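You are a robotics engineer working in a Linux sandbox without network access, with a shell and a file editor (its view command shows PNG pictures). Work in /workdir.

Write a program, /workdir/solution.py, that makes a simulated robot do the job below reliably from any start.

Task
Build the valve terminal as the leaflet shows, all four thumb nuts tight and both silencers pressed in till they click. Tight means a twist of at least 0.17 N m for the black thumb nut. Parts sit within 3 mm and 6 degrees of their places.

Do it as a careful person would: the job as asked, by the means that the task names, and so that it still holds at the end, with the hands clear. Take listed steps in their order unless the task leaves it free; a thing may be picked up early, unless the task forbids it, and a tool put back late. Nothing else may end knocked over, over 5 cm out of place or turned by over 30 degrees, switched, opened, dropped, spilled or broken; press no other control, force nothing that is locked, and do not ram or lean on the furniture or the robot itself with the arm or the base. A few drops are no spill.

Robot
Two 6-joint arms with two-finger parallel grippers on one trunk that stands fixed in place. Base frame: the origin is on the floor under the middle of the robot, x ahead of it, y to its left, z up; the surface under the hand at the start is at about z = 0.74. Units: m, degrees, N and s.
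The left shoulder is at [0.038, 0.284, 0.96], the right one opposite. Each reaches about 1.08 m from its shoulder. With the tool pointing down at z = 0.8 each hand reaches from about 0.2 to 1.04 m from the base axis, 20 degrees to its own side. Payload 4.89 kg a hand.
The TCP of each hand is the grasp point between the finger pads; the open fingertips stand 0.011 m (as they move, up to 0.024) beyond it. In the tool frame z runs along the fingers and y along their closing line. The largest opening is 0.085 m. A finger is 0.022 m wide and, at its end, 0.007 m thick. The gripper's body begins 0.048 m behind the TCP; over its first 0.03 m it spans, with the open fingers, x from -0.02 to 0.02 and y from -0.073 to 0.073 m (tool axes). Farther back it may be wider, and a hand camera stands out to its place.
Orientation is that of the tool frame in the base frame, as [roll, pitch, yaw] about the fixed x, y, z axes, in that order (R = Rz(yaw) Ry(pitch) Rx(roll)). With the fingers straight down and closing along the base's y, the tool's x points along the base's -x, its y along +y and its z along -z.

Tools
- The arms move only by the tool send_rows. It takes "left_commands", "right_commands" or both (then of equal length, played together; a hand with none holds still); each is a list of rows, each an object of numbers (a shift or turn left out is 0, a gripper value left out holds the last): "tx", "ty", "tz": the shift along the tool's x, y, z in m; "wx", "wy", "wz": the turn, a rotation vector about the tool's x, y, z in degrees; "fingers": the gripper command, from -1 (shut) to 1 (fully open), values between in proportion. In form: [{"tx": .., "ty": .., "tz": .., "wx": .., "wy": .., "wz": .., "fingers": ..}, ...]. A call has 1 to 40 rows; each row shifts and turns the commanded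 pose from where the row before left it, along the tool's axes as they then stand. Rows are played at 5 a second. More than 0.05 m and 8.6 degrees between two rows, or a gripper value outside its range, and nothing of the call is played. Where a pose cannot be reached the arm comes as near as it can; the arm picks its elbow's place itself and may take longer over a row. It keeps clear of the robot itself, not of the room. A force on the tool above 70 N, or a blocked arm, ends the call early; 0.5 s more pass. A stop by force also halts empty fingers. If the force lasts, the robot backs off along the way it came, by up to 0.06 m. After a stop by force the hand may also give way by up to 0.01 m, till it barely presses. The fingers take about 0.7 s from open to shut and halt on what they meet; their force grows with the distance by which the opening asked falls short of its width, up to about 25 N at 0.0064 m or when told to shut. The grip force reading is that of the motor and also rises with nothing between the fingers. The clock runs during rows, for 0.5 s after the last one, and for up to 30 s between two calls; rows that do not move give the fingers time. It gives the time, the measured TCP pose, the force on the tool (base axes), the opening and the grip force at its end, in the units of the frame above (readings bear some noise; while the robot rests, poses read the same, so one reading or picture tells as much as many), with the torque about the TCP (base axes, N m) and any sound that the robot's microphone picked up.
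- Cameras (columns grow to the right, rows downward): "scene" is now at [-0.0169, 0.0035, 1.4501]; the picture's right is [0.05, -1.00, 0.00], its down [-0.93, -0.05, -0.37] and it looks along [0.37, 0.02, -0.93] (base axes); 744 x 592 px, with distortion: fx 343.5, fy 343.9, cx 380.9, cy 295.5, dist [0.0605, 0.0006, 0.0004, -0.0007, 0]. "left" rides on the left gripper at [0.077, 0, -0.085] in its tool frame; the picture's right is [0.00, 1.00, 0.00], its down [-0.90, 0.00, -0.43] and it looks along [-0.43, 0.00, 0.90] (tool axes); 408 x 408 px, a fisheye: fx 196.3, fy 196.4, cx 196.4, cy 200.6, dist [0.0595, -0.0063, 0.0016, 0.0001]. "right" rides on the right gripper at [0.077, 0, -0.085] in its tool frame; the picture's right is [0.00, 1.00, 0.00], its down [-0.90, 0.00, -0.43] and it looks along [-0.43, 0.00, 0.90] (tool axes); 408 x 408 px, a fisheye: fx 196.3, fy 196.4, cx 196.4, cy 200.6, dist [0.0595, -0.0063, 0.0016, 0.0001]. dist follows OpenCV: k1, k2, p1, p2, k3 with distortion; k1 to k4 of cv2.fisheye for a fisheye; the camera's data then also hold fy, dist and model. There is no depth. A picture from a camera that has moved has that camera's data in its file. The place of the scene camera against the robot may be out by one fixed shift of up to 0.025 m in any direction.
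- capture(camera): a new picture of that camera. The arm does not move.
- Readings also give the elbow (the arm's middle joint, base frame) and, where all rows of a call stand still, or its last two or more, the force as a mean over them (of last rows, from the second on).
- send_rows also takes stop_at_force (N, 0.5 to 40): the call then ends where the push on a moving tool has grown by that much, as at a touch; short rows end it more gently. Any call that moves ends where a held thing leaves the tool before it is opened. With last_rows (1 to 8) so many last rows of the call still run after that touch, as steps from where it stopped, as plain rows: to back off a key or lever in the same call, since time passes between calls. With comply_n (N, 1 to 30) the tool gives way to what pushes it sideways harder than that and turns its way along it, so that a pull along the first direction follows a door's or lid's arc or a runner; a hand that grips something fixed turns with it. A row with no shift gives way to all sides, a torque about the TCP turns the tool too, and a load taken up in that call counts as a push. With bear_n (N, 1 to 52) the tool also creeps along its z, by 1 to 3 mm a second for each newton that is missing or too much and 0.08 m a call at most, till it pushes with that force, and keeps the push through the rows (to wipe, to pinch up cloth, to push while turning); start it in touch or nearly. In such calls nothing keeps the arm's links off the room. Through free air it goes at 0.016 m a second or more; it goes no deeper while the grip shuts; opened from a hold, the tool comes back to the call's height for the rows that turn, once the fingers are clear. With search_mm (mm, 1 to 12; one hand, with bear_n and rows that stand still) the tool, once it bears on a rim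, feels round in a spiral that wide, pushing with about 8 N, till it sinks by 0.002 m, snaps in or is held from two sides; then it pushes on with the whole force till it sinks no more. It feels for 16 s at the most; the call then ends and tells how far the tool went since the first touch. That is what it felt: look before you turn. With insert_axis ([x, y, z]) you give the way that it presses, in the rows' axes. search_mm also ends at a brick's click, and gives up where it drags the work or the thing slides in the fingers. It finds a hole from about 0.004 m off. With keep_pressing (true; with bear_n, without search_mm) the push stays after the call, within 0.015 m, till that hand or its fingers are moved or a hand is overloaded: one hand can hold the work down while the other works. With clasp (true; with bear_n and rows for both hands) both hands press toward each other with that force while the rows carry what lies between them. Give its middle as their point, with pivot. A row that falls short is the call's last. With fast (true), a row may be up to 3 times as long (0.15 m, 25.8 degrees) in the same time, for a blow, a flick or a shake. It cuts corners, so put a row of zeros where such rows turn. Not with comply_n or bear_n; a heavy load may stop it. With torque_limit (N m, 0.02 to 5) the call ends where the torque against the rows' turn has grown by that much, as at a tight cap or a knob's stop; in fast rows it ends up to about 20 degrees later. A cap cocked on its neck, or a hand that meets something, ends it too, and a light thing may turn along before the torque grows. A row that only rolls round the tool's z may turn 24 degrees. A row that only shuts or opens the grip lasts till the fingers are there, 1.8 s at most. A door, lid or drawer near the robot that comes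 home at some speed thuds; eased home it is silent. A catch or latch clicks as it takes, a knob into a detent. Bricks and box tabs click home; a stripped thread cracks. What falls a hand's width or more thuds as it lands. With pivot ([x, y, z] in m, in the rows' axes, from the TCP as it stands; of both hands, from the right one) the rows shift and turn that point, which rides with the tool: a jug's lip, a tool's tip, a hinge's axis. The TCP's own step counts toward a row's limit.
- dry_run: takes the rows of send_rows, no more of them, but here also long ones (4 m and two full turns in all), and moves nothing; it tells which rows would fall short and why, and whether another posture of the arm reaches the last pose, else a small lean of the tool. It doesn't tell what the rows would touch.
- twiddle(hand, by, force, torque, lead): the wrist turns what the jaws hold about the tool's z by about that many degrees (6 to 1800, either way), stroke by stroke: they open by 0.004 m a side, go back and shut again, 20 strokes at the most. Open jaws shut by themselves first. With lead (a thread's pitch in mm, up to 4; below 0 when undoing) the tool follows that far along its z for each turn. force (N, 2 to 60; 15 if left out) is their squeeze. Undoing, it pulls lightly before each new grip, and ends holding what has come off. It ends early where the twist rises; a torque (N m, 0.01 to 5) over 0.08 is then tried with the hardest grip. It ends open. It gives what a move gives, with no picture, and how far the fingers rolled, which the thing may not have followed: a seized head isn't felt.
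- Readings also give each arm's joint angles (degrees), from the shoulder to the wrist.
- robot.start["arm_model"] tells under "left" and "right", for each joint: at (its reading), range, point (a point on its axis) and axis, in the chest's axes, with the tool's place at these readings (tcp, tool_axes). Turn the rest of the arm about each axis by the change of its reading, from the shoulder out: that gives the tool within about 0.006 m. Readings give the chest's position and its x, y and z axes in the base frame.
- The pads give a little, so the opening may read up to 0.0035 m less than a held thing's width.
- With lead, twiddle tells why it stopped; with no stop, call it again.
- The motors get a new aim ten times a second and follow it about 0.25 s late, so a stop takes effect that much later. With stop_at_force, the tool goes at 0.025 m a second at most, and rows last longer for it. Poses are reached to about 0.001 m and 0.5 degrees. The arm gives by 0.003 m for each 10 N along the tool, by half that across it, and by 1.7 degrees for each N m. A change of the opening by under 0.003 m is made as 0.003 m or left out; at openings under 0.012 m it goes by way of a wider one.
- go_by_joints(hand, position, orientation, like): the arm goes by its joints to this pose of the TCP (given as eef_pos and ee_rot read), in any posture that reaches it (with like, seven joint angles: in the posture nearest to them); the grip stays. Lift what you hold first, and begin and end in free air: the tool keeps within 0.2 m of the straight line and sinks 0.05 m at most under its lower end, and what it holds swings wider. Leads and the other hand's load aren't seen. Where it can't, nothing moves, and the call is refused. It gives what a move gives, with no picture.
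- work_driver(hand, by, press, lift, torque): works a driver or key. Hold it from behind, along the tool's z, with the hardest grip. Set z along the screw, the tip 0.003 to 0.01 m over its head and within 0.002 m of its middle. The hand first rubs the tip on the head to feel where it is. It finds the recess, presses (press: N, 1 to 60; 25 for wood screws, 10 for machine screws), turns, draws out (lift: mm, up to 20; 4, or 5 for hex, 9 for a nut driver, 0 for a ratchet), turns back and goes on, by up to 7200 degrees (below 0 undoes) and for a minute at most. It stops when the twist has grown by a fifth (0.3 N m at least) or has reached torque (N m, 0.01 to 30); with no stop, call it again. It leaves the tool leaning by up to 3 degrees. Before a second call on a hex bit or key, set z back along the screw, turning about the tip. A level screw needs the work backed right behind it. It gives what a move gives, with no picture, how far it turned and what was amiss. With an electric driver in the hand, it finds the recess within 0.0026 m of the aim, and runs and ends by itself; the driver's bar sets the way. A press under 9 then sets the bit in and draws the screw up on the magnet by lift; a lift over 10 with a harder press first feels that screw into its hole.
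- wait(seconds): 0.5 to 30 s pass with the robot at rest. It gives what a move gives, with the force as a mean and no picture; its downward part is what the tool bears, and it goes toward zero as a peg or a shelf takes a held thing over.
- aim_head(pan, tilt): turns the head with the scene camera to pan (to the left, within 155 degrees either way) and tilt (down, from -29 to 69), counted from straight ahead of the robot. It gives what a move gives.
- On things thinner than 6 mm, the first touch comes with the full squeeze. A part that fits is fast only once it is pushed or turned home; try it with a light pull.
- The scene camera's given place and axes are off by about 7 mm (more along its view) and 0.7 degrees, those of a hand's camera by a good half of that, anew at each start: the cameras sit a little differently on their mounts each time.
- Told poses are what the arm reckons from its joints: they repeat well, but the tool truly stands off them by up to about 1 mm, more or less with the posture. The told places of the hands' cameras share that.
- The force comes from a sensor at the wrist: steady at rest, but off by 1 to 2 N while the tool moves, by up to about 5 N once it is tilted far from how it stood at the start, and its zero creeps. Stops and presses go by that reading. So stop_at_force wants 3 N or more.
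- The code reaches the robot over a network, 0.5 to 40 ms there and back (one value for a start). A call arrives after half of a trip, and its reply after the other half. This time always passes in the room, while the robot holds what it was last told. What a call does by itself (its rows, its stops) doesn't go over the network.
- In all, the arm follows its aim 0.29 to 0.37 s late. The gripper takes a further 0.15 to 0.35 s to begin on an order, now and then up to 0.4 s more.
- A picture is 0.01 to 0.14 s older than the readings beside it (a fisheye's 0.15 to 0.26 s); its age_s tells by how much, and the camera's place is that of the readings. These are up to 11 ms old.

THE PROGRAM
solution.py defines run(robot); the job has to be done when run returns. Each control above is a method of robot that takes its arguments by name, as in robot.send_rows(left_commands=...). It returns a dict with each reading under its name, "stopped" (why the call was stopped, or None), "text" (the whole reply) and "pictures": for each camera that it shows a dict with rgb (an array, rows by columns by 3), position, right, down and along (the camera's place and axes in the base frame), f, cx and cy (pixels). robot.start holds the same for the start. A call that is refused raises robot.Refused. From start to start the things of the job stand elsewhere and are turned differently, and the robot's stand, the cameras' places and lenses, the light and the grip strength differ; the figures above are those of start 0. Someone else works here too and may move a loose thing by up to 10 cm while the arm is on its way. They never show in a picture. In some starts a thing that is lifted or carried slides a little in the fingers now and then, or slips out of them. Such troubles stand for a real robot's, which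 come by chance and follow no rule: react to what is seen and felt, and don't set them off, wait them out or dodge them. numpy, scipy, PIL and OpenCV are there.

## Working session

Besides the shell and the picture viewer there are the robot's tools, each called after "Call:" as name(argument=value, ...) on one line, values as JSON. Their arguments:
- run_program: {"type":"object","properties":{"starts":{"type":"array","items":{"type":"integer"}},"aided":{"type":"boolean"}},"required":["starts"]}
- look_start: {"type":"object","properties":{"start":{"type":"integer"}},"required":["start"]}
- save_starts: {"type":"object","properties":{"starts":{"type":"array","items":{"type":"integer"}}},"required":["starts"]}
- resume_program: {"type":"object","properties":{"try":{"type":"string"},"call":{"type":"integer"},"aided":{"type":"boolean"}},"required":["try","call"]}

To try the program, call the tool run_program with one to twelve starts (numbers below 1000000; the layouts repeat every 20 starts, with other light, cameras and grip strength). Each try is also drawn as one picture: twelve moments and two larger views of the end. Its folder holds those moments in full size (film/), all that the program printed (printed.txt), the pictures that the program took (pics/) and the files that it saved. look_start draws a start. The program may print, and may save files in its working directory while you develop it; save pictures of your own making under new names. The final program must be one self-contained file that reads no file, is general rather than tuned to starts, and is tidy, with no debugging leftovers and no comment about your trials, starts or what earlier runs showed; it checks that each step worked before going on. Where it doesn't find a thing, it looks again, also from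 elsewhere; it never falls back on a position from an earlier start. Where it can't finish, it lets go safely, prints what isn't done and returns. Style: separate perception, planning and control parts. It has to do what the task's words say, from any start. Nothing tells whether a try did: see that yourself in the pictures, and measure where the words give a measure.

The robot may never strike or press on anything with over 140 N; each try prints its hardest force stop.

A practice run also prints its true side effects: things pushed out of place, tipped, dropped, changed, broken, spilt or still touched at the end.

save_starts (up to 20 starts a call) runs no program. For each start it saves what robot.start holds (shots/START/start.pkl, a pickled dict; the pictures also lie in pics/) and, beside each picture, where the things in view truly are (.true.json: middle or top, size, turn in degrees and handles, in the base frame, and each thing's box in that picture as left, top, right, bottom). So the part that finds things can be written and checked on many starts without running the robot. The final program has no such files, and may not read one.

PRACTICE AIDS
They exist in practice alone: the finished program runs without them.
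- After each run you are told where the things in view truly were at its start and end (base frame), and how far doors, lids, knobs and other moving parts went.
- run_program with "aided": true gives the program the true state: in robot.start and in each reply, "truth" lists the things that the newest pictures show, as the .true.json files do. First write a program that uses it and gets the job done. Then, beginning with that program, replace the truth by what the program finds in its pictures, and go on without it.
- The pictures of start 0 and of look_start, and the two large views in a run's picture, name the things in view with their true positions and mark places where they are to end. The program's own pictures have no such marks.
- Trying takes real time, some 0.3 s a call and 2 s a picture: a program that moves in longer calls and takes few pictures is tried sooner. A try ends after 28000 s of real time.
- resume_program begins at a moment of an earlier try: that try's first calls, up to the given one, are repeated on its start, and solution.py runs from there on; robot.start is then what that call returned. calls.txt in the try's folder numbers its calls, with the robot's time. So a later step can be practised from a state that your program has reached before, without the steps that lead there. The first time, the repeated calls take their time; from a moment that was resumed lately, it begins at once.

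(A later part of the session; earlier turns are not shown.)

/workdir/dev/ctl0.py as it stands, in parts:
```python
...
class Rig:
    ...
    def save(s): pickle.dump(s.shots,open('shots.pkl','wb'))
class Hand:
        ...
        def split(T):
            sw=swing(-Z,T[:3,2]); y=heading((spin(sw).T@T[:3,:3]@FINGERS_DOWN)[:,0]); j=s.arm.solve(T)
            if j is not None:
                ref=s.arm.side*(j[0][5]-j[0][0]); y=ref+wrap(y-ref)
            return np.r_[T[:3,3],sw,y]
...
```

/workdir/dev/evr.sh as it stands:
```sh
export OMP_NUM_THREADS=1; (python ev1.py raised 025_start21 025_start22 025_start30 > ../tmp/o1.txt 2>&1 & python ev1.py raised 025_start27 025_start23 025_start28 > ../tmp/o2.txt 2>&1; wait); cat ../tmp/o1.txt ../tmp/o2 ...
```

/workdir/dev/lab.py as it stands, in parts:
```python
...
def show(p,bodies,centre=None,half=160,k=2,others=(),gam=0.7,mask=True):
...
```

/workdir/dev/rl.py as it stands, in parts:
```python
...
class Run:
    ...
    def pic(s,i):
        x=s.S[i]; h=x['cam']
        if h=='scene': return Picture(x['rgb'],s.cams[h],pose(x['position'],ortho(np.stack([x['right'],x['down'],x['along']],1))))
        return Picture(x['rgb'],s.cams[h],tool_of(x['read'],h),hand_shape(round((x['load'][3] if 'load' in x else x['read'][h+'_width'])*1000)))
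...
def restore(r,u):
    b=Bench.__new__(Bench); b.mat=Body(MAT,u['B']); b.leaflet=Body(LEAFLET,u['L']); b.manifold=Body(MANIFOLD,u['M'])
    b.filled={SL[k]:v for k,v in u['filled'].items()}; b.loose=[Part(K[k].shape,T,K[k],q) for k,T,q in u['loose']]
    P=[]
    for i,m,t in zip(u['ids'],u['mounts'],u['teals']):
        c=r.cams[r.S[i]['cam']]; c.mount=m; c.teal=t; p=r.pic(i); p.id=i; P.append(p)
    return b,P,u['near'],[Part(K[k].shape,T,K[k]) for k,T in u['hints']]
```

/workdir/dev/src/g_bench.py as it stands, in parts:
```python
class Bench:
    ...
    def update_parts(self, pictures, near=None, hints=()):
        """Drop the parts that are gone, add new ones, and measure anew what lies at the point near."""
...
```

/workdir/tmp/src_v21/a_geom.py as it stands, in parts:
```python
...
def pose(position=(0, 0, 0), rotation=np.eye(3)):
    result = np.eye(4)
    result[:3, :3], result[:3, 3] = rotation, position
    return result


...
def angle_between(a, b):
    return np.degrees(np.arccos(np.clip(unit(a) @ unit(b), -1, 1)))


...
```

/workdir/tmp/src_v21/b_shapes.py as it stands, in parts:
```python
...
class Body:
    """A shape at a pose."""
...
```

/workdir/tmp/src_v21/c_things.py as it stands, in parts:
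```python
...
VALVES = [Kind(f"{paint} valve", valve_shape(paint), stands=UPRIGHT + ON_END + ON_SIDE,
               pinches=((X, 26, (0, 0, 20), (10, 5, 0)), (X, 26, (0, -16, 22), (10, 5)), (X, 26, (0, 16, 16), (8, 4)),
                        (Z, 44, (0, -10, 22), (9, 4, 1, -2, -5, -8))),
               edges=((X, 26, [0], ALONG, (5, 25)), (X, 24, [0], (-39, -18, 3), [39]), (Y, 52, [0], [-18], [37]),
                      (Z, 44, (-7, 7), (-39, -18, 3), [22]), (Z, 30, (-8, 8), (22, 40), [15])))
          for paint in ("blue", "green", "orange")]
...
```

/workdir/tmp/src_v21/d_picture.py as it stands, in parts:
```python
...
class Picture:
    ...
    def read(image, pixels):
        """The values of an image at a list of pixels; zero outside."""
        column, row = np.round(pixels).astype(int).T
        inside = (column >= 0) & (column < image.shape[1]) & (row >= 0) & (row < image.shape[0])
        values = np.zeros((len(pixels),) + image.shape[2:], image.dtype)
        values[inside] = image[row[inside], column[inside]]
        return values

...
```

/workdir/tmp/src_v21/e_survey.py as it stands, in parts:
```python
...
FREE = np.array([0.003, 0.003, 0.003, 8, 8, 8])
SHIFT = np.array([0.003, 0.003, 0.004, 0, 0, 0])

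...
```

Call:
run_program(starts=[40,44,46,49,52,55,58,53])

```text
start 40: the program ran to its end; ended at 1888 s after 1159 calls; force stops 0; side effects: none; picture: runs/026_start40/film.png
truly, at the start (base frame, m): valve manifold middle [0.374, 0.023, 0.806], turned -37.0 degrees; blue valve middle [0.351, 0.46, 0.753], turned 27.0 degrees; solenoid coil middle [0.294, 0.363, 0.767], turned -72.0 degrees; green valve middle [0.424, 0.233, 0.774], turned -21.0 degrees; solenoid coil middle [0.351, 0.307, 0.767], turned -71.0 degrees; orange valve middle [0.518, 0.449, 0.77], turned -41.0 degrees; solenoid coil middle [0.339, 0.258, 0.767], turned 92.0 degrees; red blanking plate middle [0.391, -0.342, 0.76], turned -95.0 degrees; black thumb nut middle [0.284, -0.185, 0.759], turned -81.0 degrees; black thumb nut middle [0.237, -0.151, 0.759], turned -178.0 degrees; black thumb nut middle [0.244, -0.265, 0.759], turned 146.0 degrees; black thumb nut middle [0.482, -0.229, 0.759], turned -90.0 degrees; white silencer middle [0.552, -0.222, 0.767], turned 72.0 degrees; white silencer middle [0.288, -0.343, 0.779], turned -33.0 degrees; valve terminal leaflet middle [0.738, -0.016, 0.873], turned -90.0 degrees; valve terminal board middle [0.383, 0.03, 0.755], turned -90.0 degrees
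truly, at the end (base frame, m): valve manifold middle [0.375, 0.023, 0.806], turned -37.0 degrees; blue valve middle [0.292, 0.086, 0.812], turned -37.0 degrees; solenoid coil middle [0.394, 0.048, 0.835], turned -37.0 degrees; green valve middle [0.334, 0.055, 0.812], turned -38.0 degrees; solenoid coil middle [0.352, 0.08, 0.835], turned -37.0 degrees; orange valve middle [0.376, 0.023, 0.812], turned -37.0 degrees; solenoid coil middle [0.312, 0.111, 0.835], turned -37.0 degrees; red blanking plate middle [0.416, -0.008, 0.798], turned -38.0 degrees; black thumb nut middle [0.431, 0.011, 0.813], turned -104.0 degrees; black thumb nut middle [0.307, 0.105, 0.857], turned 172.0 degrees; black thumb nut middle [0.389, 0.042, 0.857], turned 131.0 degrees; black thumb nut middle [0.348, 0.074, 0.857], turned -120.0 degrees; white silencer middle [0.478, -0.023, 0.82], turned 62.0 degrees; white silencer middle [0.448, -0.063, 0.82], turned -32.0 degrees
The valve terminal is built.

start 44: the program ran to its end; ended at 2018 s after 1233 calls; force stops 0; side effects: none; picture: runs/026_start44/film.png
truly, at the start (base frame, m): valve manifold middle [0.583, 0.08, 0.806], turned -90.0 degrees; blue valve middle [0.473, 0.285, 0.774], turned 71.0 degrees; solenoid coil middle [0.483, 0.503, 0.754], turned -38.0 degrees; green valve middle [0.465, 0.069, 0.774], turned 178.0 degrees; solenoid coil middle [0.723, 0.24, 0.754], turned -87.0 degrees; orange valve middle [0.661, 0.465, 0.774], turned -69.0 degrees; solenoid coil middle [0.397, 0.208, 0.767], turned -163.0 degrees; red blanking plate middle [0.522, -0.253, 0.76], turned 3.0 degrees; black thumb nut middle [0.703, 0.064, 0.75], turned -65.0 degrees; black thumb nut middle [0.447, -0.232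, 0.759], turned -123.0 degrees; black thumb nut middle [0.394, 0.031, 0.759], turned 122.0 degrees; black thumb nut middle [0.445, 0.143, 0.759], turned 93.0 degrees; white silencer middle [0.415, -0.184, 0.779], turned -141.0 degrees; white silencer middle [0.397, -0.135, 0.779], turned -161.0 degrees; valve terminal leaflet middle [0.88, 0.179, 0.873], turned -93.0 degrees; valve terminal board middle [0.533, 0.08, 0.755], turned -90.0 degrees
truly, at the end (base frame, m): valve manifold middle [0.584, 0.08, 0.806], turned -90.0 degrees; blue valve middle [0.584, 0.184, 0.812], turned -90.0 degrees; solenoid coil middle [0.615, 0.079, 0.835], turned -90.0 degrees; green valve middle [0.584, 0.131, 0.812], turned -90.0 degrees; solenoid coil middle [0.615, 0.184, 0.835], turned -91.0 degrees; orange valve middle [0.584, 0.079, 0.812], turned -90.0 degrees; solenoid coil middle [0.615, 0.131, 0.835], turned -90.0 degrees; red blanking plate middle [0.584, 0.027, 0.798], turned -90.0 degrees; black thumb nut middle [0.608, 0.028, 0.813], turned -127.0 degrees; black thumb nut middle [0.608, 0.08, 0.857], turned -146.0 degrees; black thumb nut middle [0.608, 0.132, 0.857], turned 111.0 degrees; black thumb nut middle [0.608, 0.184, 0.857], turned 57.0 degrees; white silencer middle [0.559, -0.03, 0.82], turned -142.0 degrees; white silencer middle [0.609, -0.03, 0.82], turned -151.0 degrees
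orange valve: the orange valve does not sit at its place
thumb nut on the blue valve: the thumb nut did not come between the fingers
thumb nut on the blue valve: the thumb nut is no longer where it was seen
The valve terminal is built.

start 46: the program ran to its end; ended at 2094 s after 1270 calls; force stops 0; side effects: none; picture: runs/026_start46/film.png
truly, at the start (base frame, m): valve manifold middle [0.482, 0.031, 0.806], turned -89.0 degrees; blue valve middle [0.632, 0.339, 0.753], turned -158.0 degrees; solenoid coil middle [0.287, 0.301, 0.767], turned 23.0 degrees; green valve middle [0.435, 0.237, 0.774], turned 77.0 degrees; solenoid coil middle [0.364, 0.451, 0.76], turned -33.0 degrees; orange valve middle [0.462, 0.299, 0.774], turned -91.0 degrees; solenoid coil middle [0.295, 0.187, 0.767], turned 153.0 degrees; red blanking plate middle [0.335, 0.027, 0.76], turned 18.0 degrees; black thumb nut middle [0.324, -0.346, 0.759], turned 118.0 degrees; black thumb nut middle [0.558, -0.227, 0.759], turned 123.0 degrees; black thumb nut middle [0.493, -0.316, 0.759], turned -175.0 degrees; black thumb nut middle [0.603, -0.1, 0.752], turned -63.0 degrees; white silencer middle [0.329, -0.09, 0.779], turned 27.0 degrees; white silencer middle [0.413, -0.407, 0.749], turned -4.0 degrees; valve terminal leaflet middle [0.772, 0.012, 0.873], turned -86.0 degrees; valve terminal board middle [0.432, 0.031, 0.755], turned -89.0 degrees
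truly, at the end (base frame, m): valve manifold middle [0.482, 0.031, 0.806], turned -89.0 degrees; blue valve middle [0.482, 0.134, 0.812], turned -89.0 degrees; solenoid coil middle [0.513, 0.083, 0.835], turned -90.0 degrees; green valve middle [0.482, 0.082, 0.812], turned -89.0 degrees; solenoid coil middle [0.514, 0.031, 0.835], turned -89.0 degrees; orange valve middle [0.481, 0.031, 0.812], turned -90.0 degrees; solenoid coil middle [0.513, 0.135, 0.835], turned -90.0 degrees; red blanking plate middle [0.482, -0.021, 0.798], turned -89.0 degrees; black thumb nut middle [0.506, 0.031, 0.857], turned 98.0 degrees; black thumb nut middle [0.505, 0.135, 0.857], turned 100.0 degrees; black thumb nut middle [0.506, 0.083, 0.857], turned 168.0 degrees; black thumb nut middle [0.507, -0.021, 0.813], turned -107.0 degrees; white silencer middle [0.508, -0.079, 0.82], turned 35.0 degrees; white silencer middle [0.458, -0.08, 0.82], turned 153.0 degrees
orange valve: the orange valve does not sit at its place
coil on the green valve: the coil is no longer where it was seen
The valve terminal is built.

start 49: the program ran to its end; ended at 1857 s after 1169 calls; force stops 0; side effects: none; picture: runs/026_start49/film.png
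truly, at the start (base frame, m): valve manifold middle [0.49, -0.023, 0.805], turned 178.0 degrees; blue valve middle [0.552, 0.121, 0.774], turned 103.0 degrees; solenoid coil middle [0.498, 0.275, 0.767], turned 61.0 degrees; green valve middle [0.443, 0.164, 0.774], turned 81.0 degrees; solenoid coil middle [0.297, 0.019, 0.767], turned 119.0 degrees; orange valve middle [0.311, 0.373, 0.774], turned 14.0 degrees; solenoid coil middle [0.572, 0.465, 0.754], turned -45.0 degrees; red blanking plate middle [0.605, -0.238, 0.758], turned -66.0 degrees; black thumb nut middle [0.386, 0.112, 0.759], turned 47.0 degrees; black thumb nut middle [0.398, -0.183, 0.759], turned -141.0 degrees; black thumb nut middle [0.392, -0.382, 0.75], turned -1.0 degrees; black thumb nut middle [0.483, -0.354, 0.759], turned 27.0 degrees; white silencer middle [0.281, -0.191, 0.779], turned -149.0 degrees; white silencer middle [0.334, -0.303, 0.779], turned 39.0 degrees; valve terminal leaflet middle [0.789, -0.027, 0.873], turned -86.0 degrees; valve terminal board middle [0.433, 0.03, 0.755], turned -90.0 degrees
truly, at the end (base frame, m): valve manifold middle [0.488, -0.023, 0.805], turned 178.0 degrees; blue valve middle [0.592, -0.027, 0.81], turned 178.0 degrees; solenoid coil middle [0.539, -0.055, 0.833], turned 177.0 degrees; green valve middle [0.54, -0.025, 0.81], turned 178.0 degrees; solenoid coil middle [0.591, -0.058, 0.833], turned 177.0 degrees; orange valve middle [0.488, -0.023, 0.811], turned 178.0 degrees; solenoid coil middle [0.487, -0.054, 0.834], turned 179.0 degrees; red blanking plate middle [0.436, -0.02, 0.797], turned 178.0 degrees; black thumb nut middle [0.592, -0.051, 0.855], turned 29.0 degrees; black thumb nut middle [0.435, -0.045, 0.813], turned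 -159.0 degrees; black thumb nut middle [0.488, -0.047, 0.856], turned 19.0 degrees; black thumb nut middle [0.54, -0.049, 0.856], turned 14.0 degrees; white silencer middle [0.377, -0.043, 0.82], turned -152.0 degrees; white silencer middle [0.38, 0.007, 0.82], turned 41.0 degrees
thumb nut on the green valve: the thumb nut slipped out of the fingers
The valve terminal is built.

start 52: the program ran to its end; ended at 2066 s after 1308 calls; force stops 0; side effects: none; picture: runs/026_start52/film.png
truly, at the start (base frame, m): valve manifold middle [0.429, -0.015, 0.806], turned -90.0 degrees; blue valve middle [0.253, 0.058, 0.774], turned -86.0 degrees; solenoid coil middle [0.412, 0.371, 0.767], turned 49.0 degrees; green valve middle [0.558, 0.11, 0.77], turned -33.0 degrees; solenoid coil middle [0.526, 0.368, 0.767], turned 165.0 degrees; orange valve middle [0.327, 0.253, 0.774], turned -106.0 degrees; solenoid coil middle [0.575, 0.206, 0.754], turned -104.0 degrees; red blanking plate middle [0.398, -0.239, 0.76], turned 23.0 degrees; black thumb nut middle [0.319, -0.116, 0.759], turned 151.0 degrees; black thumb nut middle [0.29, -0.05, 0.759], turned -53.0 degrees; black thumb nut middle [0.259, -0.387, 0.759], turned 98.0 degrees; black thumb nut middle [0.24, -0.17, 0.759], turned -63.0 degrees; white silencer middle [0.584, -0.041, 0.749], turned 99.0 degrees; white silencer middle [0.524, -0.323, 0.779], turned 134.0 degrees; valve terminal leaflet middle [0.728, -0.08, 0.873], turned -87.0 degrees; valve terminal board middle [0.379, -0.015, 0.755], turned -90.0 degrees
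truly, at the end (base frame, m): valve manifold middle [0.43, -0.016, 0.806], turned -90.0 degrees; blue valve middle [0.43, 0.088, 0.812], turned -90.0 degrees; solenoid coil middle [0.46, 0.036, 0.835], turned -90.0 degrees; green valve middle [0.429, 0.036, 0.812], turned -90.0 degrees; solenoid coil middle [0.461, -0.016, 0.835], turned -91.0 degrees; orange valve middle [0.43, -0.016, 0.812], turned -90.0 degrees; solenoid coil middle [0.461, 0.089, 0.835], turned -90.0 degrees; red blanking plate middle [0.43, -0.068, 0.798], turned -90.0 degrees; black thumb nut middle [0.454, -0.068, 0.813], turned 125.0 degrees; black thumb nut middle [0.453, 0.088, 0.857], turned -80.0 degrees; black thumb nut middle [0.454, -0.016, 0.857], turned 98.0 degrees; black thumb nut middle [0.453, 0.036, 0.857], turned -73.0 degrees; white silencer middle [0.405, -0.126, 0.82], turned 72.0 degrees; white silencer middle [0.455, -0.126, 0.82], turned 142.0 degrees
green valve: the green valve slipped out of the fingers
coil on the blue valve: the coil slipped out of the fingers
The valve terminal is built.

start 55: the program ran to its end; ended at 1895 s after 1167 calls; force stops 0; side effects: none; picture: runs/026_start55/film.png
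truly, at the start (base frame, m): valve manifold middle [0.433, 0.03, 0.806], turned -90.0 degrees; blue valve middle [0.54, 0.414, 0.774], turned -72.0 degrees; solenoid coil middle [0.323, 0.103, 0.767], turned 45.0 degrees; green valve middle [0.444, 0.217, 0.774], turned 84.0 degrees; solenoid coil middle [0.345, 0.244, 0.767], turned 100.0 degrees; orange valve middle [0.392, 0.467, 0.759], turned -157.0 degrees; solenoid coil middle [0.564, 0.224, 0.76], turned -79.0 degrees; red blanking plate middle [0.424, -0.214, 0.76], turned 33.0 degrees; black thumb nut middle [0.491, -0.321, 0.759], turned -166.0 degrees; black thumb nut middle [0.354, -0.179, 0.759], turned 107.0 degrees; black thumb nut middle [0.434, -0.382, 0.75], turned -71.0 degrees; black thumb nut middle [0.529, -0.172, 0.759], turned 22.0 degrees; white silencer middle [0.337, -0.038, 0.779], turned -105.0 degrees; white silencer middle [0.257, -0.337, 0.779], turned -78.0 degrees; valve terminal leaflet middle [0.73, 0.08, 0.873], turned -91.0 degrees; valve terminal board middle [0.383, 0.03, 0.755], turned -90.0 degrees
truly, at the end (base frame, m): valve manifold middle [0.433, 0.03, 0.806], turned -90.0 degrees; blue valve middle [0.434, 0.134, 0.812], turned -90.0 degrees; solenoid coil middle [0.465, 0.134, 0.835], turned -90.0 degrees; green valve middle [0.434, 0.082, 0.812], turned -90.0 degrees; solenoid coil middle [0.464, 0.082, 0.835], turned -90.0 degrees; orange valve middle [0.434, 0.03, 0.812], turned -90.0 degrees; solenoid coil middle [0.465, 0.029, 0.835], turned -90.0 degrees; red blanking plate middle [0.434, -0.022, 0.798], turned -90.0 degrees; black thumb nut middle [0.457, 0.082, 0.857], turned 164.0 degrees; black thumb nut middle [0.457, 0.134, 0.857], turned 84.0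 degrees; black thumb nut middle [0.457, 0.03, 0.857], turned -85.0 degrees; black thumb nut middle [0.457, -0.022, 0.813], turned 36.0 degrees; white silencer middle [0.458, -0.08, 0.82], turned -101.0 degrees; white silencer middle [0.408, -0.08, 0.82], turned -64.0 degrees
The valve terminal is built.

start 58: the program ran to its end; ended at 1881 s after 1138 calls; force stops 0; side effects: none; picture: runs/026_start58/film.png
truly, at the start (base frame, m): valve manifold middle [0.445, -0.017, 0.806], turned 105.0 degrees; blue valve middle [0.503, 0.255, 0.774], turned -85.0 degrees; solenoid coil middle [0.3, 0.113, 0.767], turned -116.0 degrees; green valve middle [0.545, 0.183, 0.774], turned 113.0 degrees; solenoid coil middle [0.313, 0.273, 0.767], turned -178.0 degrees; orange valve middle [0.367, 0.402, 0.77], turned -9.0 degrees; solenoid coil middle [0.389, 0.201, 0.767], turned 87.0 degrees; red blanking plate middle [0.534, -0.417, 0.76], turned 1.0 degrees; black thumb nut middle [0.603, -0.098, 0.752], turned -122.0 degrees; black thumb nut middle [0.477, -0.356, 0.759], turned 63.0 degrees; black thumb nut middle [0.576, -0.41, 0.759], turned -9.0 degrees; black thumb nut middle [0.496, -0.302, 0.759], turned -7.0 degrees; white silencer middle [0.625, -0.019, 0.749], turned -95.0 degrees; white silencer middle [0.36, -0.404, 0.779], turned 101.0 degrees; valve terminal leaflet middle [0.752, 0.007, 0.873], turned -93.0 degrees; valve terminal board middle [0.433, -0.02, 0.755], turned -90.0 degrees
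truly, at the end (base frame, m): valve manifold middle [0.445, -0.016, 0.806], turned 105.0 degrees; blue valve middle [0.472, -0.116, 0.812], turned 105.0 degrees; solenoid coil middle [0.442, -0.125, 0.835], turned 105.0 degrees; green valve middle [0.458, -0.066, 0.812], turned 105.0 degrees; solenoid coil middle [0.415, -0.023, 0.835], turned 104.0 degrees; orange valve middle [0.445, -0.016, 0.812], turned 105.0 degrees; solenoid coil middle [0.427, -0.074, 0.835], turned 105.0 degrees; red blanking plate middle [0.432, 0.035, 0.798], turned 105.0 degrees; black thumb nut middle [0.409, 0.028, 0.813], turned -31.0 degrees; black thumb nut middle [0.435, -0.073, 0.857], turned 51.0 degrees; black thumb nut middle [0.422, -0.022, 0.857], turned -30.0 degrees; black thumb nut middle [0.448, -0.123, 0.857], turned -32.0 degrees; white silencer middle [0.393, 0.084, 0.82], turned -55.0 degrees; white silencer middle [0.441, 0.096, 0.82], turned 110.0 degrees
The valve terminal is built.

start 53: the program ran to its end; ended at 1852 s after 1153 calls; force stops 0; side effects: none; picture: runs/026_start53/film.png
truly, at the start (base frame, m): valve manifold middle [0.745, 0.017, 0.806], turned -89.0 degrees; blue valve middle [0.602, 0.075, 0.774], turned -87.0 degrees; solenoid coil middle [0.668, 0.3, 0.767], turned 114.0 degrees; green valve middle [0.843, 0.127, 0.774], turned 7.0 degrees; solenoid coil middle [0.863, 0.313, 0.763], turned 102.0 degrees; orange valve middle [0.726, 0.398, 0.774], turned 68.0 degrees; solenoid coil middle [0.593, 0.281, 0.767], turned -55.0 degrees; red blanking plate middle [0.559, -0.229, 0.76], turned 155.0 degrees; black thumb nut middle [0.644, 0.006, 0.759], turned -174.0 degrees; black thumb nut middle [0.677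, -0.36, 0.759], turned -94.0 degrees; black thumb nut middle [0.574, -0.107, 0.759], turned 118.0 degrees; black thumb nut middle [0.638, -0.037, 0.759], turned 7.0 degrees; white silencer middle [0.739, -0.34, 0.779], turned -84.0 degrees; white silencer middle [0.821, -0.338, 0.779], turned 68.0 degrees; valve terminal board middle [0.695, 0.016, 0.755], turned -89.0 degrees
truly, at the end (base frame, m): valve manifold middle [0.745, 0.017, 0.806], turned -89.0 degrees; blue valve middle [0.744, 0.12, 0.812], turned -89.0 degrees; solenoid coil middle [0.774, 0.122, 0.835], turned -89.0 degrees; green valve middle [0.745, 0.069, 0.812], turned -89.0 degrees; solenoid coil middle [0.776, 0.069, 0.835], turned -89.0 degrees; orange valve middle [0.746, 0.016, 0.812], turned -89.0 degrees; solenoid coil middle [0.776, 0.017, 0.835], turned -89.0 degrees; red blanking plate middle [0.747, -0.036, 0.798], turned -89.0 degrees; black thumb nut middle [0.767, 0.121, 0.857], turned 172.0 degrees; black thumb nut middle [0.769, 0.017, 0.857], turned -107.0 degrees; black thumb nut middle [0.768, 0.069, 0.857], turned 105.0 degrees; black thumb nut middle [0.77, -0.035, 0.813], turned -13.0 degrees; white silencer middle [0.722, -0.093, 0.82], turned -77.0 degrees; white silencer middle [0.772, -0.093, 0.82], turned 72.0 degrees
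red plate: the red plate slipped out of the fingers
red plate: the red plate did not come between the fingers
red plate: the red plate is no longer where it was seen
The valve terminal is built.
```

```bash
cd /workdir/runs; for s in 44 46 53; do echo "--- $s"; grep -B14 -A8 "does not sit\|did not come" 026_start$s/log.txt | sed 's/  */ /g' | cut -c1-150; done; grep -h END 026*/log.txt; cat ../tmp/o1.txt ../tmp/o2.txt | sed 's/025_start//; s/, 0, 0, 0//g' | tr -d "'" | cut -c1-220
```

```text
--- 44
 184 286.5 p36 update 2 pics, 11 loose
 192 301.8 p38 update 4 pics, 11 loose
 192 301.8 p38 examined left 4 orange valve [0.661 0.465 0.774] tilt 0 q 0.86 
 196 312.7 p38 plan left w 26/38 c 0.00 lean 0>0 final True [0.584 0.08 0.789]
 199 315.2 p39 confirm True q 0.82 orange valve [0.661 0.465 0.774] tilt 0 q 0.86 
 204 325.4 p39 took w 0.026 f 33.5
 209 332.6 p40 load d [0. 0. 0.] [0. 0. 0.] 
 209 332.6 p40 track 0.54 d [ 0.9 -0.3] -0.03
 213 337.8 p41 load d [0. 0. 0.] [0. 0. 0.] 
 213 337.8 p41 track 0.55 d [-0.7 0.2] 0.10
 215 343.1 p41 feel False short [-0.4 -0. 0. ] F [-0.2, -0.2, -0.9]
 217 351.5 p41 feel True short [-0.1 -0. 5.6] F [0.4, -0.5, -0.2]
 221 355.8 p42 track 0.48 d [0.1 0.1] 0.08
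 221 355.8 p42 misfit 6.0 0.5
 221 355.8 p42 SETBACK the orange valve does not sit at its place
 223 361.2 p42 == orange valve cpu 115
 223 361.2 p42 search_near [0.583 0.079 0.918]
 237 376.4 p45 track 0.47 d [-0.6 -0.4] -0.08
 237 376.4 p45 update 3 pics, 11 loose
 orange valve [0.583 0.08 0.812] tilt 0 q 0.42 
 245 385.7 p47 update 2 pics, 11 loose
 245 385.7 p47 examined left 2 orange valve [0.584 0.08 0.812] tilt 0 q 0.54 
 249 396.3 p47 plan left w 26/38 c 0.00 lean 0>0 final False [ 0.432 -0.059 0.752]
--
 615 1020.2 p103 track 0.32 d [-0.1 -0.1] -0.23
 617 1025.2 p103 feel True short [0.1 0.4 0.1] F [-0.3, 0.1, 0.0]
 618 1026.7 p103 feel True short [0.1 0.4 5.4] F [0.1, -0.3, 0.2]
 622 1030.8 p104 track 0.47 d [0.2 0.2] 0.28
 622 1030.8 p104 == thumb nut on the red plate cpu 256
 627 1035.3 p105 track 0.61 d [0.4 0.1] -0.06
 764 1247.3 p105 roll 84: 71 True limit 0.10 F [1.7, 1.6, 0.2] w 0.0244 11.1
 772 1259.7 p105 roll 84: 28 True limit 0.27 F [0.2, 0.0, 1.2] w 0.0239 33.6
 779 1268.5 p105 roll 84: 6 True limit 0.27 F [-0.6, -0.3, 0.4] w 0.0244 33.6
 781 1271.0 p105 == thumb nut on the blue valve cpu 258
 790 1281.3 p107 update 2 pics, 5 loose
 790 1281.3 p107 examined left 2 thumb nut [0.445 0.143 0.759] tilt 0 q 0.78 
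 794 1288.3 p107 plan left w 25/37 c 0.00 lean 0>0 final True [0.608 0.183 0.849]
 797 1290.8 p108 confirm True q 0.70 thumb nut [0.445 0.143 0.759] tilt 0 q 0.78 
 803 1301.2 p108 SETBACK the thumb nut did not come between the fingers
 805 1305.3 p108 == thumb nut on the blue valve cpu 263
 813 1314.3 p110 update 2 pics, 5 loose
 821 1329.0 p112 update 4 pics, 5 loose
 821 1329.0 p112 SETBACK the thumb nut is no longer where it was seen
 823 1334.4 p112 == thumb nut on the blue valve cpu 270
 831 1341.3 p114 update 2 pics, 5 loose
 831 1341.3 p114 examined left 2 thumb nut [0.406 0.096 0.759] tilt 0 q 0.72 
 835 1347.2 p114 plan left w 25/37 c 0.00 lean 0>0 final True [0.608 0.183 0.849]
--- 46
 259 432.4 p46 examined left 2 orange valve [0.462 0.299 0.774] tilt 0 q 0.85 
 263 439.8 p46 plan left w 26/38 c 0.00 lean 0>0 final True [0.482 0.031 0.789]
 266 442.3 p47 confirm True q 0.82 orange valve [0.462 0.299 0.775] tilt 0 q 0.85 
 271 452.0 p47 took w 0.0258 f 25.8
 275 457.6 p48 load d [0. 0. 0.] [0. 0. 0.] 
 275 457.6 p48 track 0.59 d [0.9 1.3] -0.06
 279 462.4 p49 load d [0. 0. 0.] [0. 0. 0.] 
 279 462.4 p49 track 0.55 d [-0.3 0. ] -0.21
 281 466.6 p49 feel True short [-0.3 0.4 4.8] F [0.6, -0.2, -1.5]
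 283 470.7 p49 feel True short [0.6 0.9 3.6] F [0.4, 0.9, -1.8]
 286 476.4 p49 feel False short [ 0.1 -0.5 1.1] F [-0.2, 0.1, -1.0]
 288 484.8 p49 feel True short [ 0. -0.2 5.9] F [0.2, -0.2, 1.1]
 292 488.6 p50 track 0.52 d [ 0.1 -0.1] 0.09
 292 488.6 p50 misfit 6.8 0.4
 292 488.6 p50 SETBACK the orange valve does not sit at its place
 294 493.7 p50 == orange valve cpu 147
 294 493.7 p50 search_near [0.482 0.032 0.919]
 306 505.8 p53 track 0.56 d [-0.8 -0.3] 0.12
 306 505.8 p53 update 3 pics, 11 loose
 orange valve [0.482 0.031 0.812] tilt 0 q 0.40 
 314 518.2 p55 update 2 pics, 11 loose
 314 518.2 p55 examined left 2 orange valve [0.482 0.031 0.812] tilt 0 q 0.50 
 318 525.8 p55 plan left w 26/38 c 0.00 lean 0>0 final False [ 0.454 -0.189 0.752]
--- 53
 255 413.2 p46 examined left 2 red plate [ 0.559 -0.229 0.76 ] tilt 0 q 0.86 
 259 419.6 p46 plan left w 26/38 c 0.00 lean 0>0 final True [ 0.746 -0.035 0.789]
 262 422.2 p47 confirm True q 0.91 red plate [ 0.559 -0.229 0.76 ] tilt 0 q 0.86 
 267 432.1 p47 took w 0.0261 f 29.7
 269 434.4 p47 ! send_rows ['heard: thud', 'stopped in row 9 (left hand): the held thing left the tool; the commanded pose is now the measured one']
 269 434.4 p47 SETBACK the red plate slipped out of the fingers
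 271 438.6 p47 == red plate cpu 127
 271 438.6 p47 search_near [ 0.609 -0.177 0.896]
 283 450.4 p50 update 3 pics, 10 loose
 red plate [ 0.585 -0.203 0.76 ] tilt 0 q 0.87 
 291 461.9 p52 update 2 pics, 10 loose
 291 461.9 p52 examined left 2 red plate [ 0.584 -0.204 0.761] tilt 0 q 0.87 
 295 468.2 p52 plan left w 26/38 c 0.00 lean 0>0 final True [ 0.746 -0.035 0.789]
 298 470.8 p53 confirm True q 0.91 red plate [ 0.584 -0.204 0.761] tilt 0 q 0.87 
 304 480.9 p53 SETBACK the red plate did not come between the fingers
 306 485.1 p53 == red plate cpu 138
 314 491.6 p55 update 2 pics, 10 loose
 323 509.3 p57 update 4 pics, 10 loose
 323 509.3 p57 SETBACK the red plate is no longer where it was seen
 325 514.5 p57 == red plate cpu 143
 337 532.1 p59 update 2 pics, 10 loose
 337 532.1 p59 examined right 2 red plate [ 0.617 -0.288 0.76 ] tilt 0 q 0.88 
 341 538.6 p59 plan right w 26/38 c 0.00 lean 0>0 final True [ 0.746 -0.035 0.789]
1159 1887.5 p130 END real 2553 cpu 274 MB 303
1233 2018.2 p147 END real 2733 cpu 310 MB 303
1270 2094.2 p144 END real 2826 cpu 326 MB 304
1169 1857.5 p131 END real 2526 cpu 272 MB 305
1308 2066.3 p143 END real 2866 cpu 333 MB 307
1153 1852.1 p128 END real 2513 cpu 248 MB 303
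1167 1894.5 p130 END real 2549 cpu 280 MB 307
1138 1880.5 p129 END real 2580 cpu 287 MB 304
21 157 3 near [(MISS, R coil)]
21 189 3 near [(OFF, R nut, 0.9, (139, 90), 0.39)]
21 191 2 exam [(OFF, R nut, 5.3, (19, 90), 0.43)]
21 193 4 exam [(OFF, R nut, 5.1, (50, 90), 0.46)]
22 81 3 near [(OFF, R coil, 15.6, (180, 9), 0.3)]
22 84 3 near [(PHANTOM, thumb nut, [-76.0, 6.0, 42.0], 0, 0.23)]
30 116 3 near [(OFF, R coil, 14.6, (76, 90), 0.45)]
30 150 4 exam [(OFF, R coil, 16.9, (79, 101), 0.48)]
30 182 4 exam [(PHANTOM, thumb nut, [-78.0, 1.0, 34.0], 0, 0.35)]
30 228 3 near [(PHANTOM, thumb nut, [-70.0, -9.0, 49.0], 0, 0.3)]
27 201 3 near [(OFF, R nut, 4.3, (19, 49), 0.59)]
23 110 3 near [(OFF, R nut, 10.4, (108, 90), 0.5), (OFF, R nut, 17.0, (108, 90), 0.5)]
23 113 3 near [(MISS, R nut), (OFF, R nut, 8.6, (34, 90), 0.26)]
23 116 3 near [(OFF, R nut, 3.2, (30, 90), 0.3)]
23 139 2 exam [(OFF, R nut, 8.4, (84, 90), 0.52), (MISS, R nut)]
23 141 4 exam [(OFF, R nut, 13.2, (0, 90), 0.43), (OFF, R nut, 14.9, (0, 90), 0.43)]
23 144 2 exam [(OFF, R nut, 5.4, (53, 90), 0.56), (MISS, R nut)]
23 146 4 exam [(OFF, R nut, 2.5, (48, 90), 0.58), (MISS, R nut)]
23 149 2 exam [(MISS, R nut)]
23 242 3 near [(OFF, R nut, 6.5, (29, 150), 0.69)]
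[((MISS, R, False), 6), ((MISS, R, True), 4), ((OFF, R, False), 9), ((OFF, R, True), 8), ((PHANTOM, t, False), 2), ((PHANTOM, t, True), 1), ((ok, R, False), 18), ((ok, R, True), 93)] 2472
33 22 12 sweep [(OFF, f valve, 3.0, (0, 0), 0.79)]
22 22 12 sweep [(OFF, f coil, 9.8, (90, 0), 0.5)]
22 24 2 exam [(PHANTOM, coil, [-409.0, -108.0, -30.0], 0, 0.42)]
21 72 2 exam [(OFF, f valve, 7.6, (90, 152), 0.51)]
```

```bash
cd /workdir/runs; for d in 022_* 023_* 024_* 026_*; do echo -n "$d: "; awk '/== /{name=$5} /feel True/{z=$0} /misfit/{match(z,/short \[[^]]*\]/); s=substr(z,RSTART,RLENGTH); gsub(/[\[\]]/,"",s); n=split(s,a," "); printf "%s %s/%s  ", substr(name,1,2), a[n], $5}' $d/log.txt; echo; done; cd ../dev; cat > z7.py <<'EOF'
exec(open('rl.py').read())
from PIL import Image
rows=[]
for name,ids in (('026_start44',(41,42,43,46)),('026_start46',(49,50,51,54))):
    r=Run(name); M=r.S[ids[1]]['M']; b=Body(VALVES[2].shape,M); row=[]
    for i in ids:
        p=r.pic(i); row.append(show(p,[b],half=80,k=2.5,mask=False))
    rows.append(np.hstack(row))
Image.fromarray(np.vstack(rows)).save('../tmp/a.png')
EOF
OMP_NUM_THREADS=1 python z7.py
```

```text
022_start1: bl 5.8/1.0  gr 5.7/1.0  or 5.3/0.5  re 5.9/0.4  co 5.4/0.9  co 5./1.0  co 5.1/0.7  
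022_start12: bl 5.4/1.2  gr 5./1.4  or 5.7/0.4  re 5.6/1.2  co 3.9/1.2  co 7.3/1.5  co 5.5/0.2  
022_start2: bl 5.8/1.3  gr 6.3/0.4  or 6./0.5  re 7./1.0  co 6./0.9  co 6.9/1.1  co 5.5/0.8  
022_start3: bl 5.7/0.8  gr 7.2/0.7  or 6./1.0  re 6.2/0.8  co 5.1/1.4  co 5.8/1.0  co 5.2/1.0  
022_start7: bl 5.2/0.9  gr 6.1/1.2  or 5.3/1.1  re 5.8/1.1  co 5.7/0.8  co 5.3/1.0  co 5.4/0.8  
022_start8: bl 6.1/0.5  gr 5.9/1.8  or 5.8/1.0  re 6.2/1.0  co 5.5/0.7  co 5.3/0.9  co 5.6/0.9  
022_start9: bl 4.7/1.2  gr 5.7/1.4  or 5.9/0.7  re 5.8/0.6  co 4.4/1.2  co 5.1/0.6  co 5.4/1.0  
023_start0: bl 5.4/0.6  gr 5.4/0.3  or 4.9/1.0  re 7.4/0.6  co 5.3/0.5  co 5.3/0.7  co 5.3/1.3  
023_start10: bl 6./1.3  gr 6.2/1.1  or 6.4/1.0  re 5.7/0.8  co 5.9/0.6  co 6.1/0.5  co 5.8/1.0  
023_start11: bl 5.6/1.6  gr 5.4/0.7  or 6./0.8  re 5.3/0.7  co 5./1.0  co 5./1.0  co 4.7/1.1  
023_start13: bl 6.3/2.2  gr 5.6/2.7  or 6.2/1.3  re 5.8/0.9  co 5.4/0.9  co 5.6/1.1  co 5.2/1.1  
023_start14: bl 6.2/0.9  gr 5.6/1.4  or 6.2/1.2  re 5.6/1.0  co 5.9/0.8  co 5.6/0.9  co 5.6/0.7  
023_start15: bl 5.8/2.3  gr 5.9/0.5  or 5.7/0.4  re 5.6/0.5  co 5./1.2  co 6.2/1.2  co 5.1/1.1  
023_start16: bl 6.2/1.0  gr 5.4/0.9  or 5.4/0.4  re 5.7/0.4  co 5.1/0.9  co 5.6/0.8  co 7.4/0.9  
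024_start24: bl 6./1.1  gr 6.4/0.7  or 5.8/0.6  re 5.7/0.7  co 5.6/1.3  co 6./1.3  co 6.2/0.9  
024_start25: bl 6.6/1.1  gr 5.9/1.1  or 5.7/0.4  re 6.1/0.9  co 5.5/0.8  co 5.3/1.6  co 5.8/0.9  
024_start26: bl 6.1/0.5  
024_start37: bl 5.5/2.2  gr 5.1/0.8  or 6.3/2.0  re 5.8/1.2  co 5.3/0.8  co 6./0.6  co 5.4/0.9  
024_start38: bl 5.9/0.6  gr 5./1.4  or 5.8/0.3  re 5.1/1.2  co 5.8/1.6  co 5.6/1.6  co 4.8/0.9  
024_start39: bl 5.5/0.9  gr 5.7/1.3  or 5.7/1.7  re 6.2/0.6  co 5.2/1.2  co 5./0.9  co 5.1/1.2  
024_start43: bl 5.8/1.0  gr 6.5/0.9  or 6.4/1.5  re 6.4/1.1  co 5.5/0.9  co 5.6/0.9  co 5.6/1.0  
026_start40: bl 5.6/1.1  gr 5.5/0.4  or 5.2/1.9  re 5.5/1.1  co 4.7/0.3  co 5.2/0.6  co 4./0.5  
026_start44: bl 5.9/1.2  gr 5.6/1.3  or 5.6/6.0  or 6./1.8  re 6.2/1.5  co 5.2/1.3  co 5.4/1.0  co 5./0.8  
026_start46: bl 6.3/3.3  gr 6.4/3.0  or 5.9/6.8  or 5.9/1.1  re 6.2/0.7  co 5.3/0.7  co 5.8/0.9  co 5.4/0.8  
026_start49: bl 4.9/0.6  gr 6./1.5  or 5.8/0.4  re 6./0.6  co 4.9/1.4  co 5.1/0.7  co 5.3/0.8  
026_start52: bl 5.8/0.8  gr 6./0.5  or 5.9/1.1  re 7.6/0.9  co 6.2/1.8  co 7.4/0.5  co 5.6/0.6  
026_start53: bl 5.4/2.0  gr 6.3/0.8  or 5.7/1.1  re 6.2/0.6  co 5.3/1.0  co 5.4/1.1  co 5.2/1.2  
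026_start55: bl 5.6/1.8  gr 6.2/0.6  or 5.7/0.4  re 5.9/0.5  co 5.5/1.0  co 5.3/0.9  co 5.1/0.8  
026_start58: bl 6.2/0.7  gr 6.7/0.6  or 6.1/0.7  re 5.4/0.8  co 5.4/1.1  co 5.8/1.1  co 5.9/0.3  
```

View /workdir/tmp/a.png

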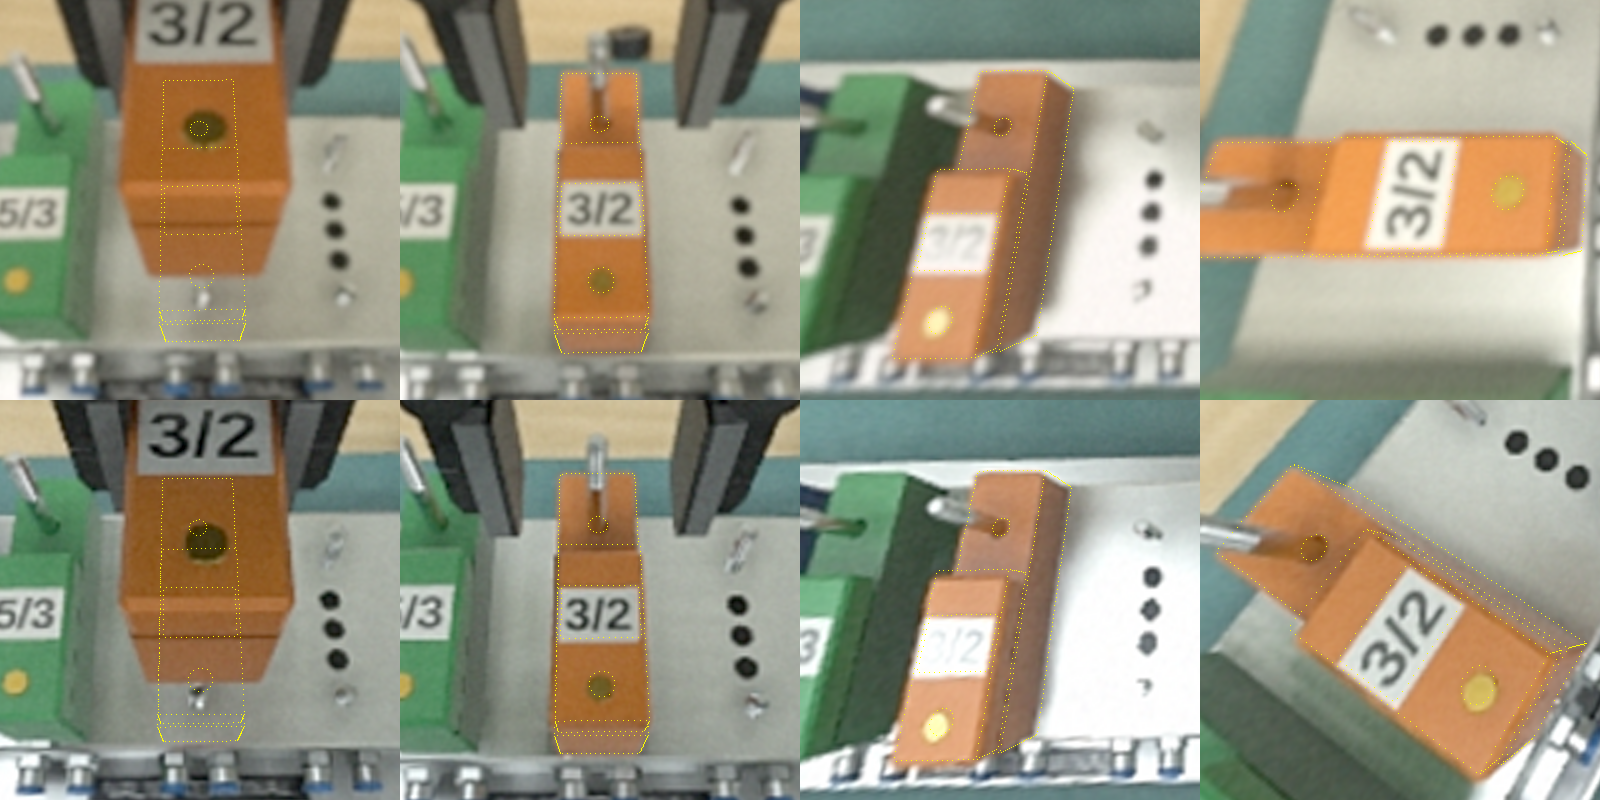

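```bash
cd /workdir/dev; cat ../tmp/o2.txt | tail -3 | cut -c1-250; pgrep -af ev1; grep -n " p2[2-8] " ../runs/025_start22/log.txt | sed 's/  */ /g' | cut -c1-170; grep -A13 " p22  *update" ../runs/025_start22/log.txt | grep coil| sed 's/  */ /g'; grep -n " p7[0-6] " ../runs/025_start21/log.txt | sed 's/  */ /g' | cut -c1-170; cat > z8.py <<'EOF'
"""z8.py run:shot ... : draws the new parts of an update"""
exec(open('ev1.py').read().split("if __name__")[0])
from PIL import Image
rows=[]
for a in sys.argv[1:]:
    name,i=a.split(':'); r=Run(name); u=r.S[int(i)]['updates'][-1]; b,P,near,h=restore(r,u); old=list(b.loose); b.update_parts(P,near,h)
    for p in b.loose:
        if p not in old:
            print(a,p.kind.name,p.middle,round(angle_between(p.pose[:3,2],Z)),round(p.quality,2))
            rows.append(np.hstack([show(q,[p],half=60,k=2.5,gam=0.6,mask=False,others=[b.manifold,*b.mounted]) for q in (P*4)[:4]]))
Image.fromarray(np.vstack(rows)).save('../tmp/a.png')
EOF
OMP_NUM_THREADS=1 python z8.py 025_start22:24 025_start21:72
```

```text
025_start22 22 12 sweep [('OFF', 'f coil', 9.8, (90, 0), 0.5)]
025_start22 24 2 exam [('PHANTOM', 'coil', [-409.0, -108.0, -30.0], 0, 0.42)]
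025_start21 72 2 exam [('OFF', 'f valve', 7.6, (90, 152), 0.51)]
12732 sh -c python ev1.py raised 025_start21 025_start22 025_start30 025_start27 025_start23 025_start28 > ../tmp/o1.txt 2>&1; python ev1.py flat 025_start33 025_start28 025_start22 025_start21 > ../tmp/o2.txt 2>&1
6: 112 144.6 p22 furniture mat [ 0.387 -0.141] -88.8 leaflet [ 0.673 -0.187] -91.5
7: 112 144.6 p22 update 12 pics, 13 loose
21: 112 144.6 p22 == blue valve cpu 75
22: 120 182.2 p24 update 2 pics, 14 loose
23: 120 182.2 p24 examined left 2 blue valve [0.451 0.136 0.774] tilt 0 q 0.86 [err [-0.1 -0.5 -0.1] yaw 0.1 tilt 0.0/0]
24: 124 189.7 p24 plan left w 26/38 c 0.00 lean 0>0 final True [ 0.435 -0.036 0.789]
25: 127 192.3 p25 confirm True q 0.88 blue valve [0.451 0.136 0.774] tilt 0 q 0.86 [err [-0.1 -0.4 0.1] yaw -0.2 tilt 0.0/0]
26: 132 201.9 p25 took w 0.0259 f 21.8
27: 136 207.1 p26 load d [0. 0. 0.] [0. 0. 0.] [err [-0.4 -0.3 0.4] yaw -0.6 tilt 0.1/0]
28: 136 207.1 p26 track 0.55 d [ 0.6 -0.9] -0.37
29: 140 211.2 p27 load d [0. 0. 0.] [0. 0. 0.] [err [-0.4 -0.1 0.6] yaw -0.1 tilt 0.1/0]
30: 140 211.2 p27 track 0.55 d [-0.1 -0.4] -0.30
31: 142 215.8 p27 feel False short [ 0. -0.1 -0.2] F [-0.1, -0.4, -0.3]
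32: 144 224.3 p27 feel True short [ 0. -0.1 5.9] F [-0.6, -0.6, 1.5]
33: 148 228.1 p28 track 0.53 d [0.2 0.1] 0.12
34: 148 228.1 p28 misfit 0.4 0.7
35: 148 228.1 p28 == green valve cpu 84
 coil [0.54 0.185 0.768] tilt 0 q 0.73 [err [ 0.5 -0.9 1.1] yaw 0.6 tilt 0.0/0]
 coil [0.242 0.152 0.767] tilt 0 q 0.70 [err [ 0.1 -0.2 0.1] yaw 0.4 tilt 0.0/0]
 coil [ 0.242 -0.149 0.766] tilt 0 q 0.60 [err [ 0.4 0.2 -0.5] yaw 0.3 tilt 0.0/0]
109: 426 662.8 p70 confirm True q 0.50 orange valve [0.695 0.082 0.774] tilt 143 q 0.73 [err [-0. 0.7 -0.4] yaw -0.6 tilt 142.5/143]
110: 431 672.1 p70 took w 0.026 f 26.7
111: 434 676.2 p70 feel True short [ 0.2 -0.4 24.9] F [0.0, -1.9, -0.1]
112: 436 678.9 p70 set down
113: 436 678.9 p70 == orange valve cpu 154
114: 444 686.6 p72 update 2 pics, 11 loose
115: 452 701.1 p74 update 4 pics, 11 loose
116: 452 701.1 p74 SETBACK the orange valve is no longer where it was seen
117: 454 706.3 p74 == orange valve cpu 159
118: 462 715.0 p76 update 2 pics, 11 loose
025_start22:24 blue valve [0.451 0.136 0.774] 0 0.86
025_start22:24 coil [0.32  0.267 0.759] 90 0.42
025_start21:72 orange valve [0.628 0.085 0.779] 90 0.51
```

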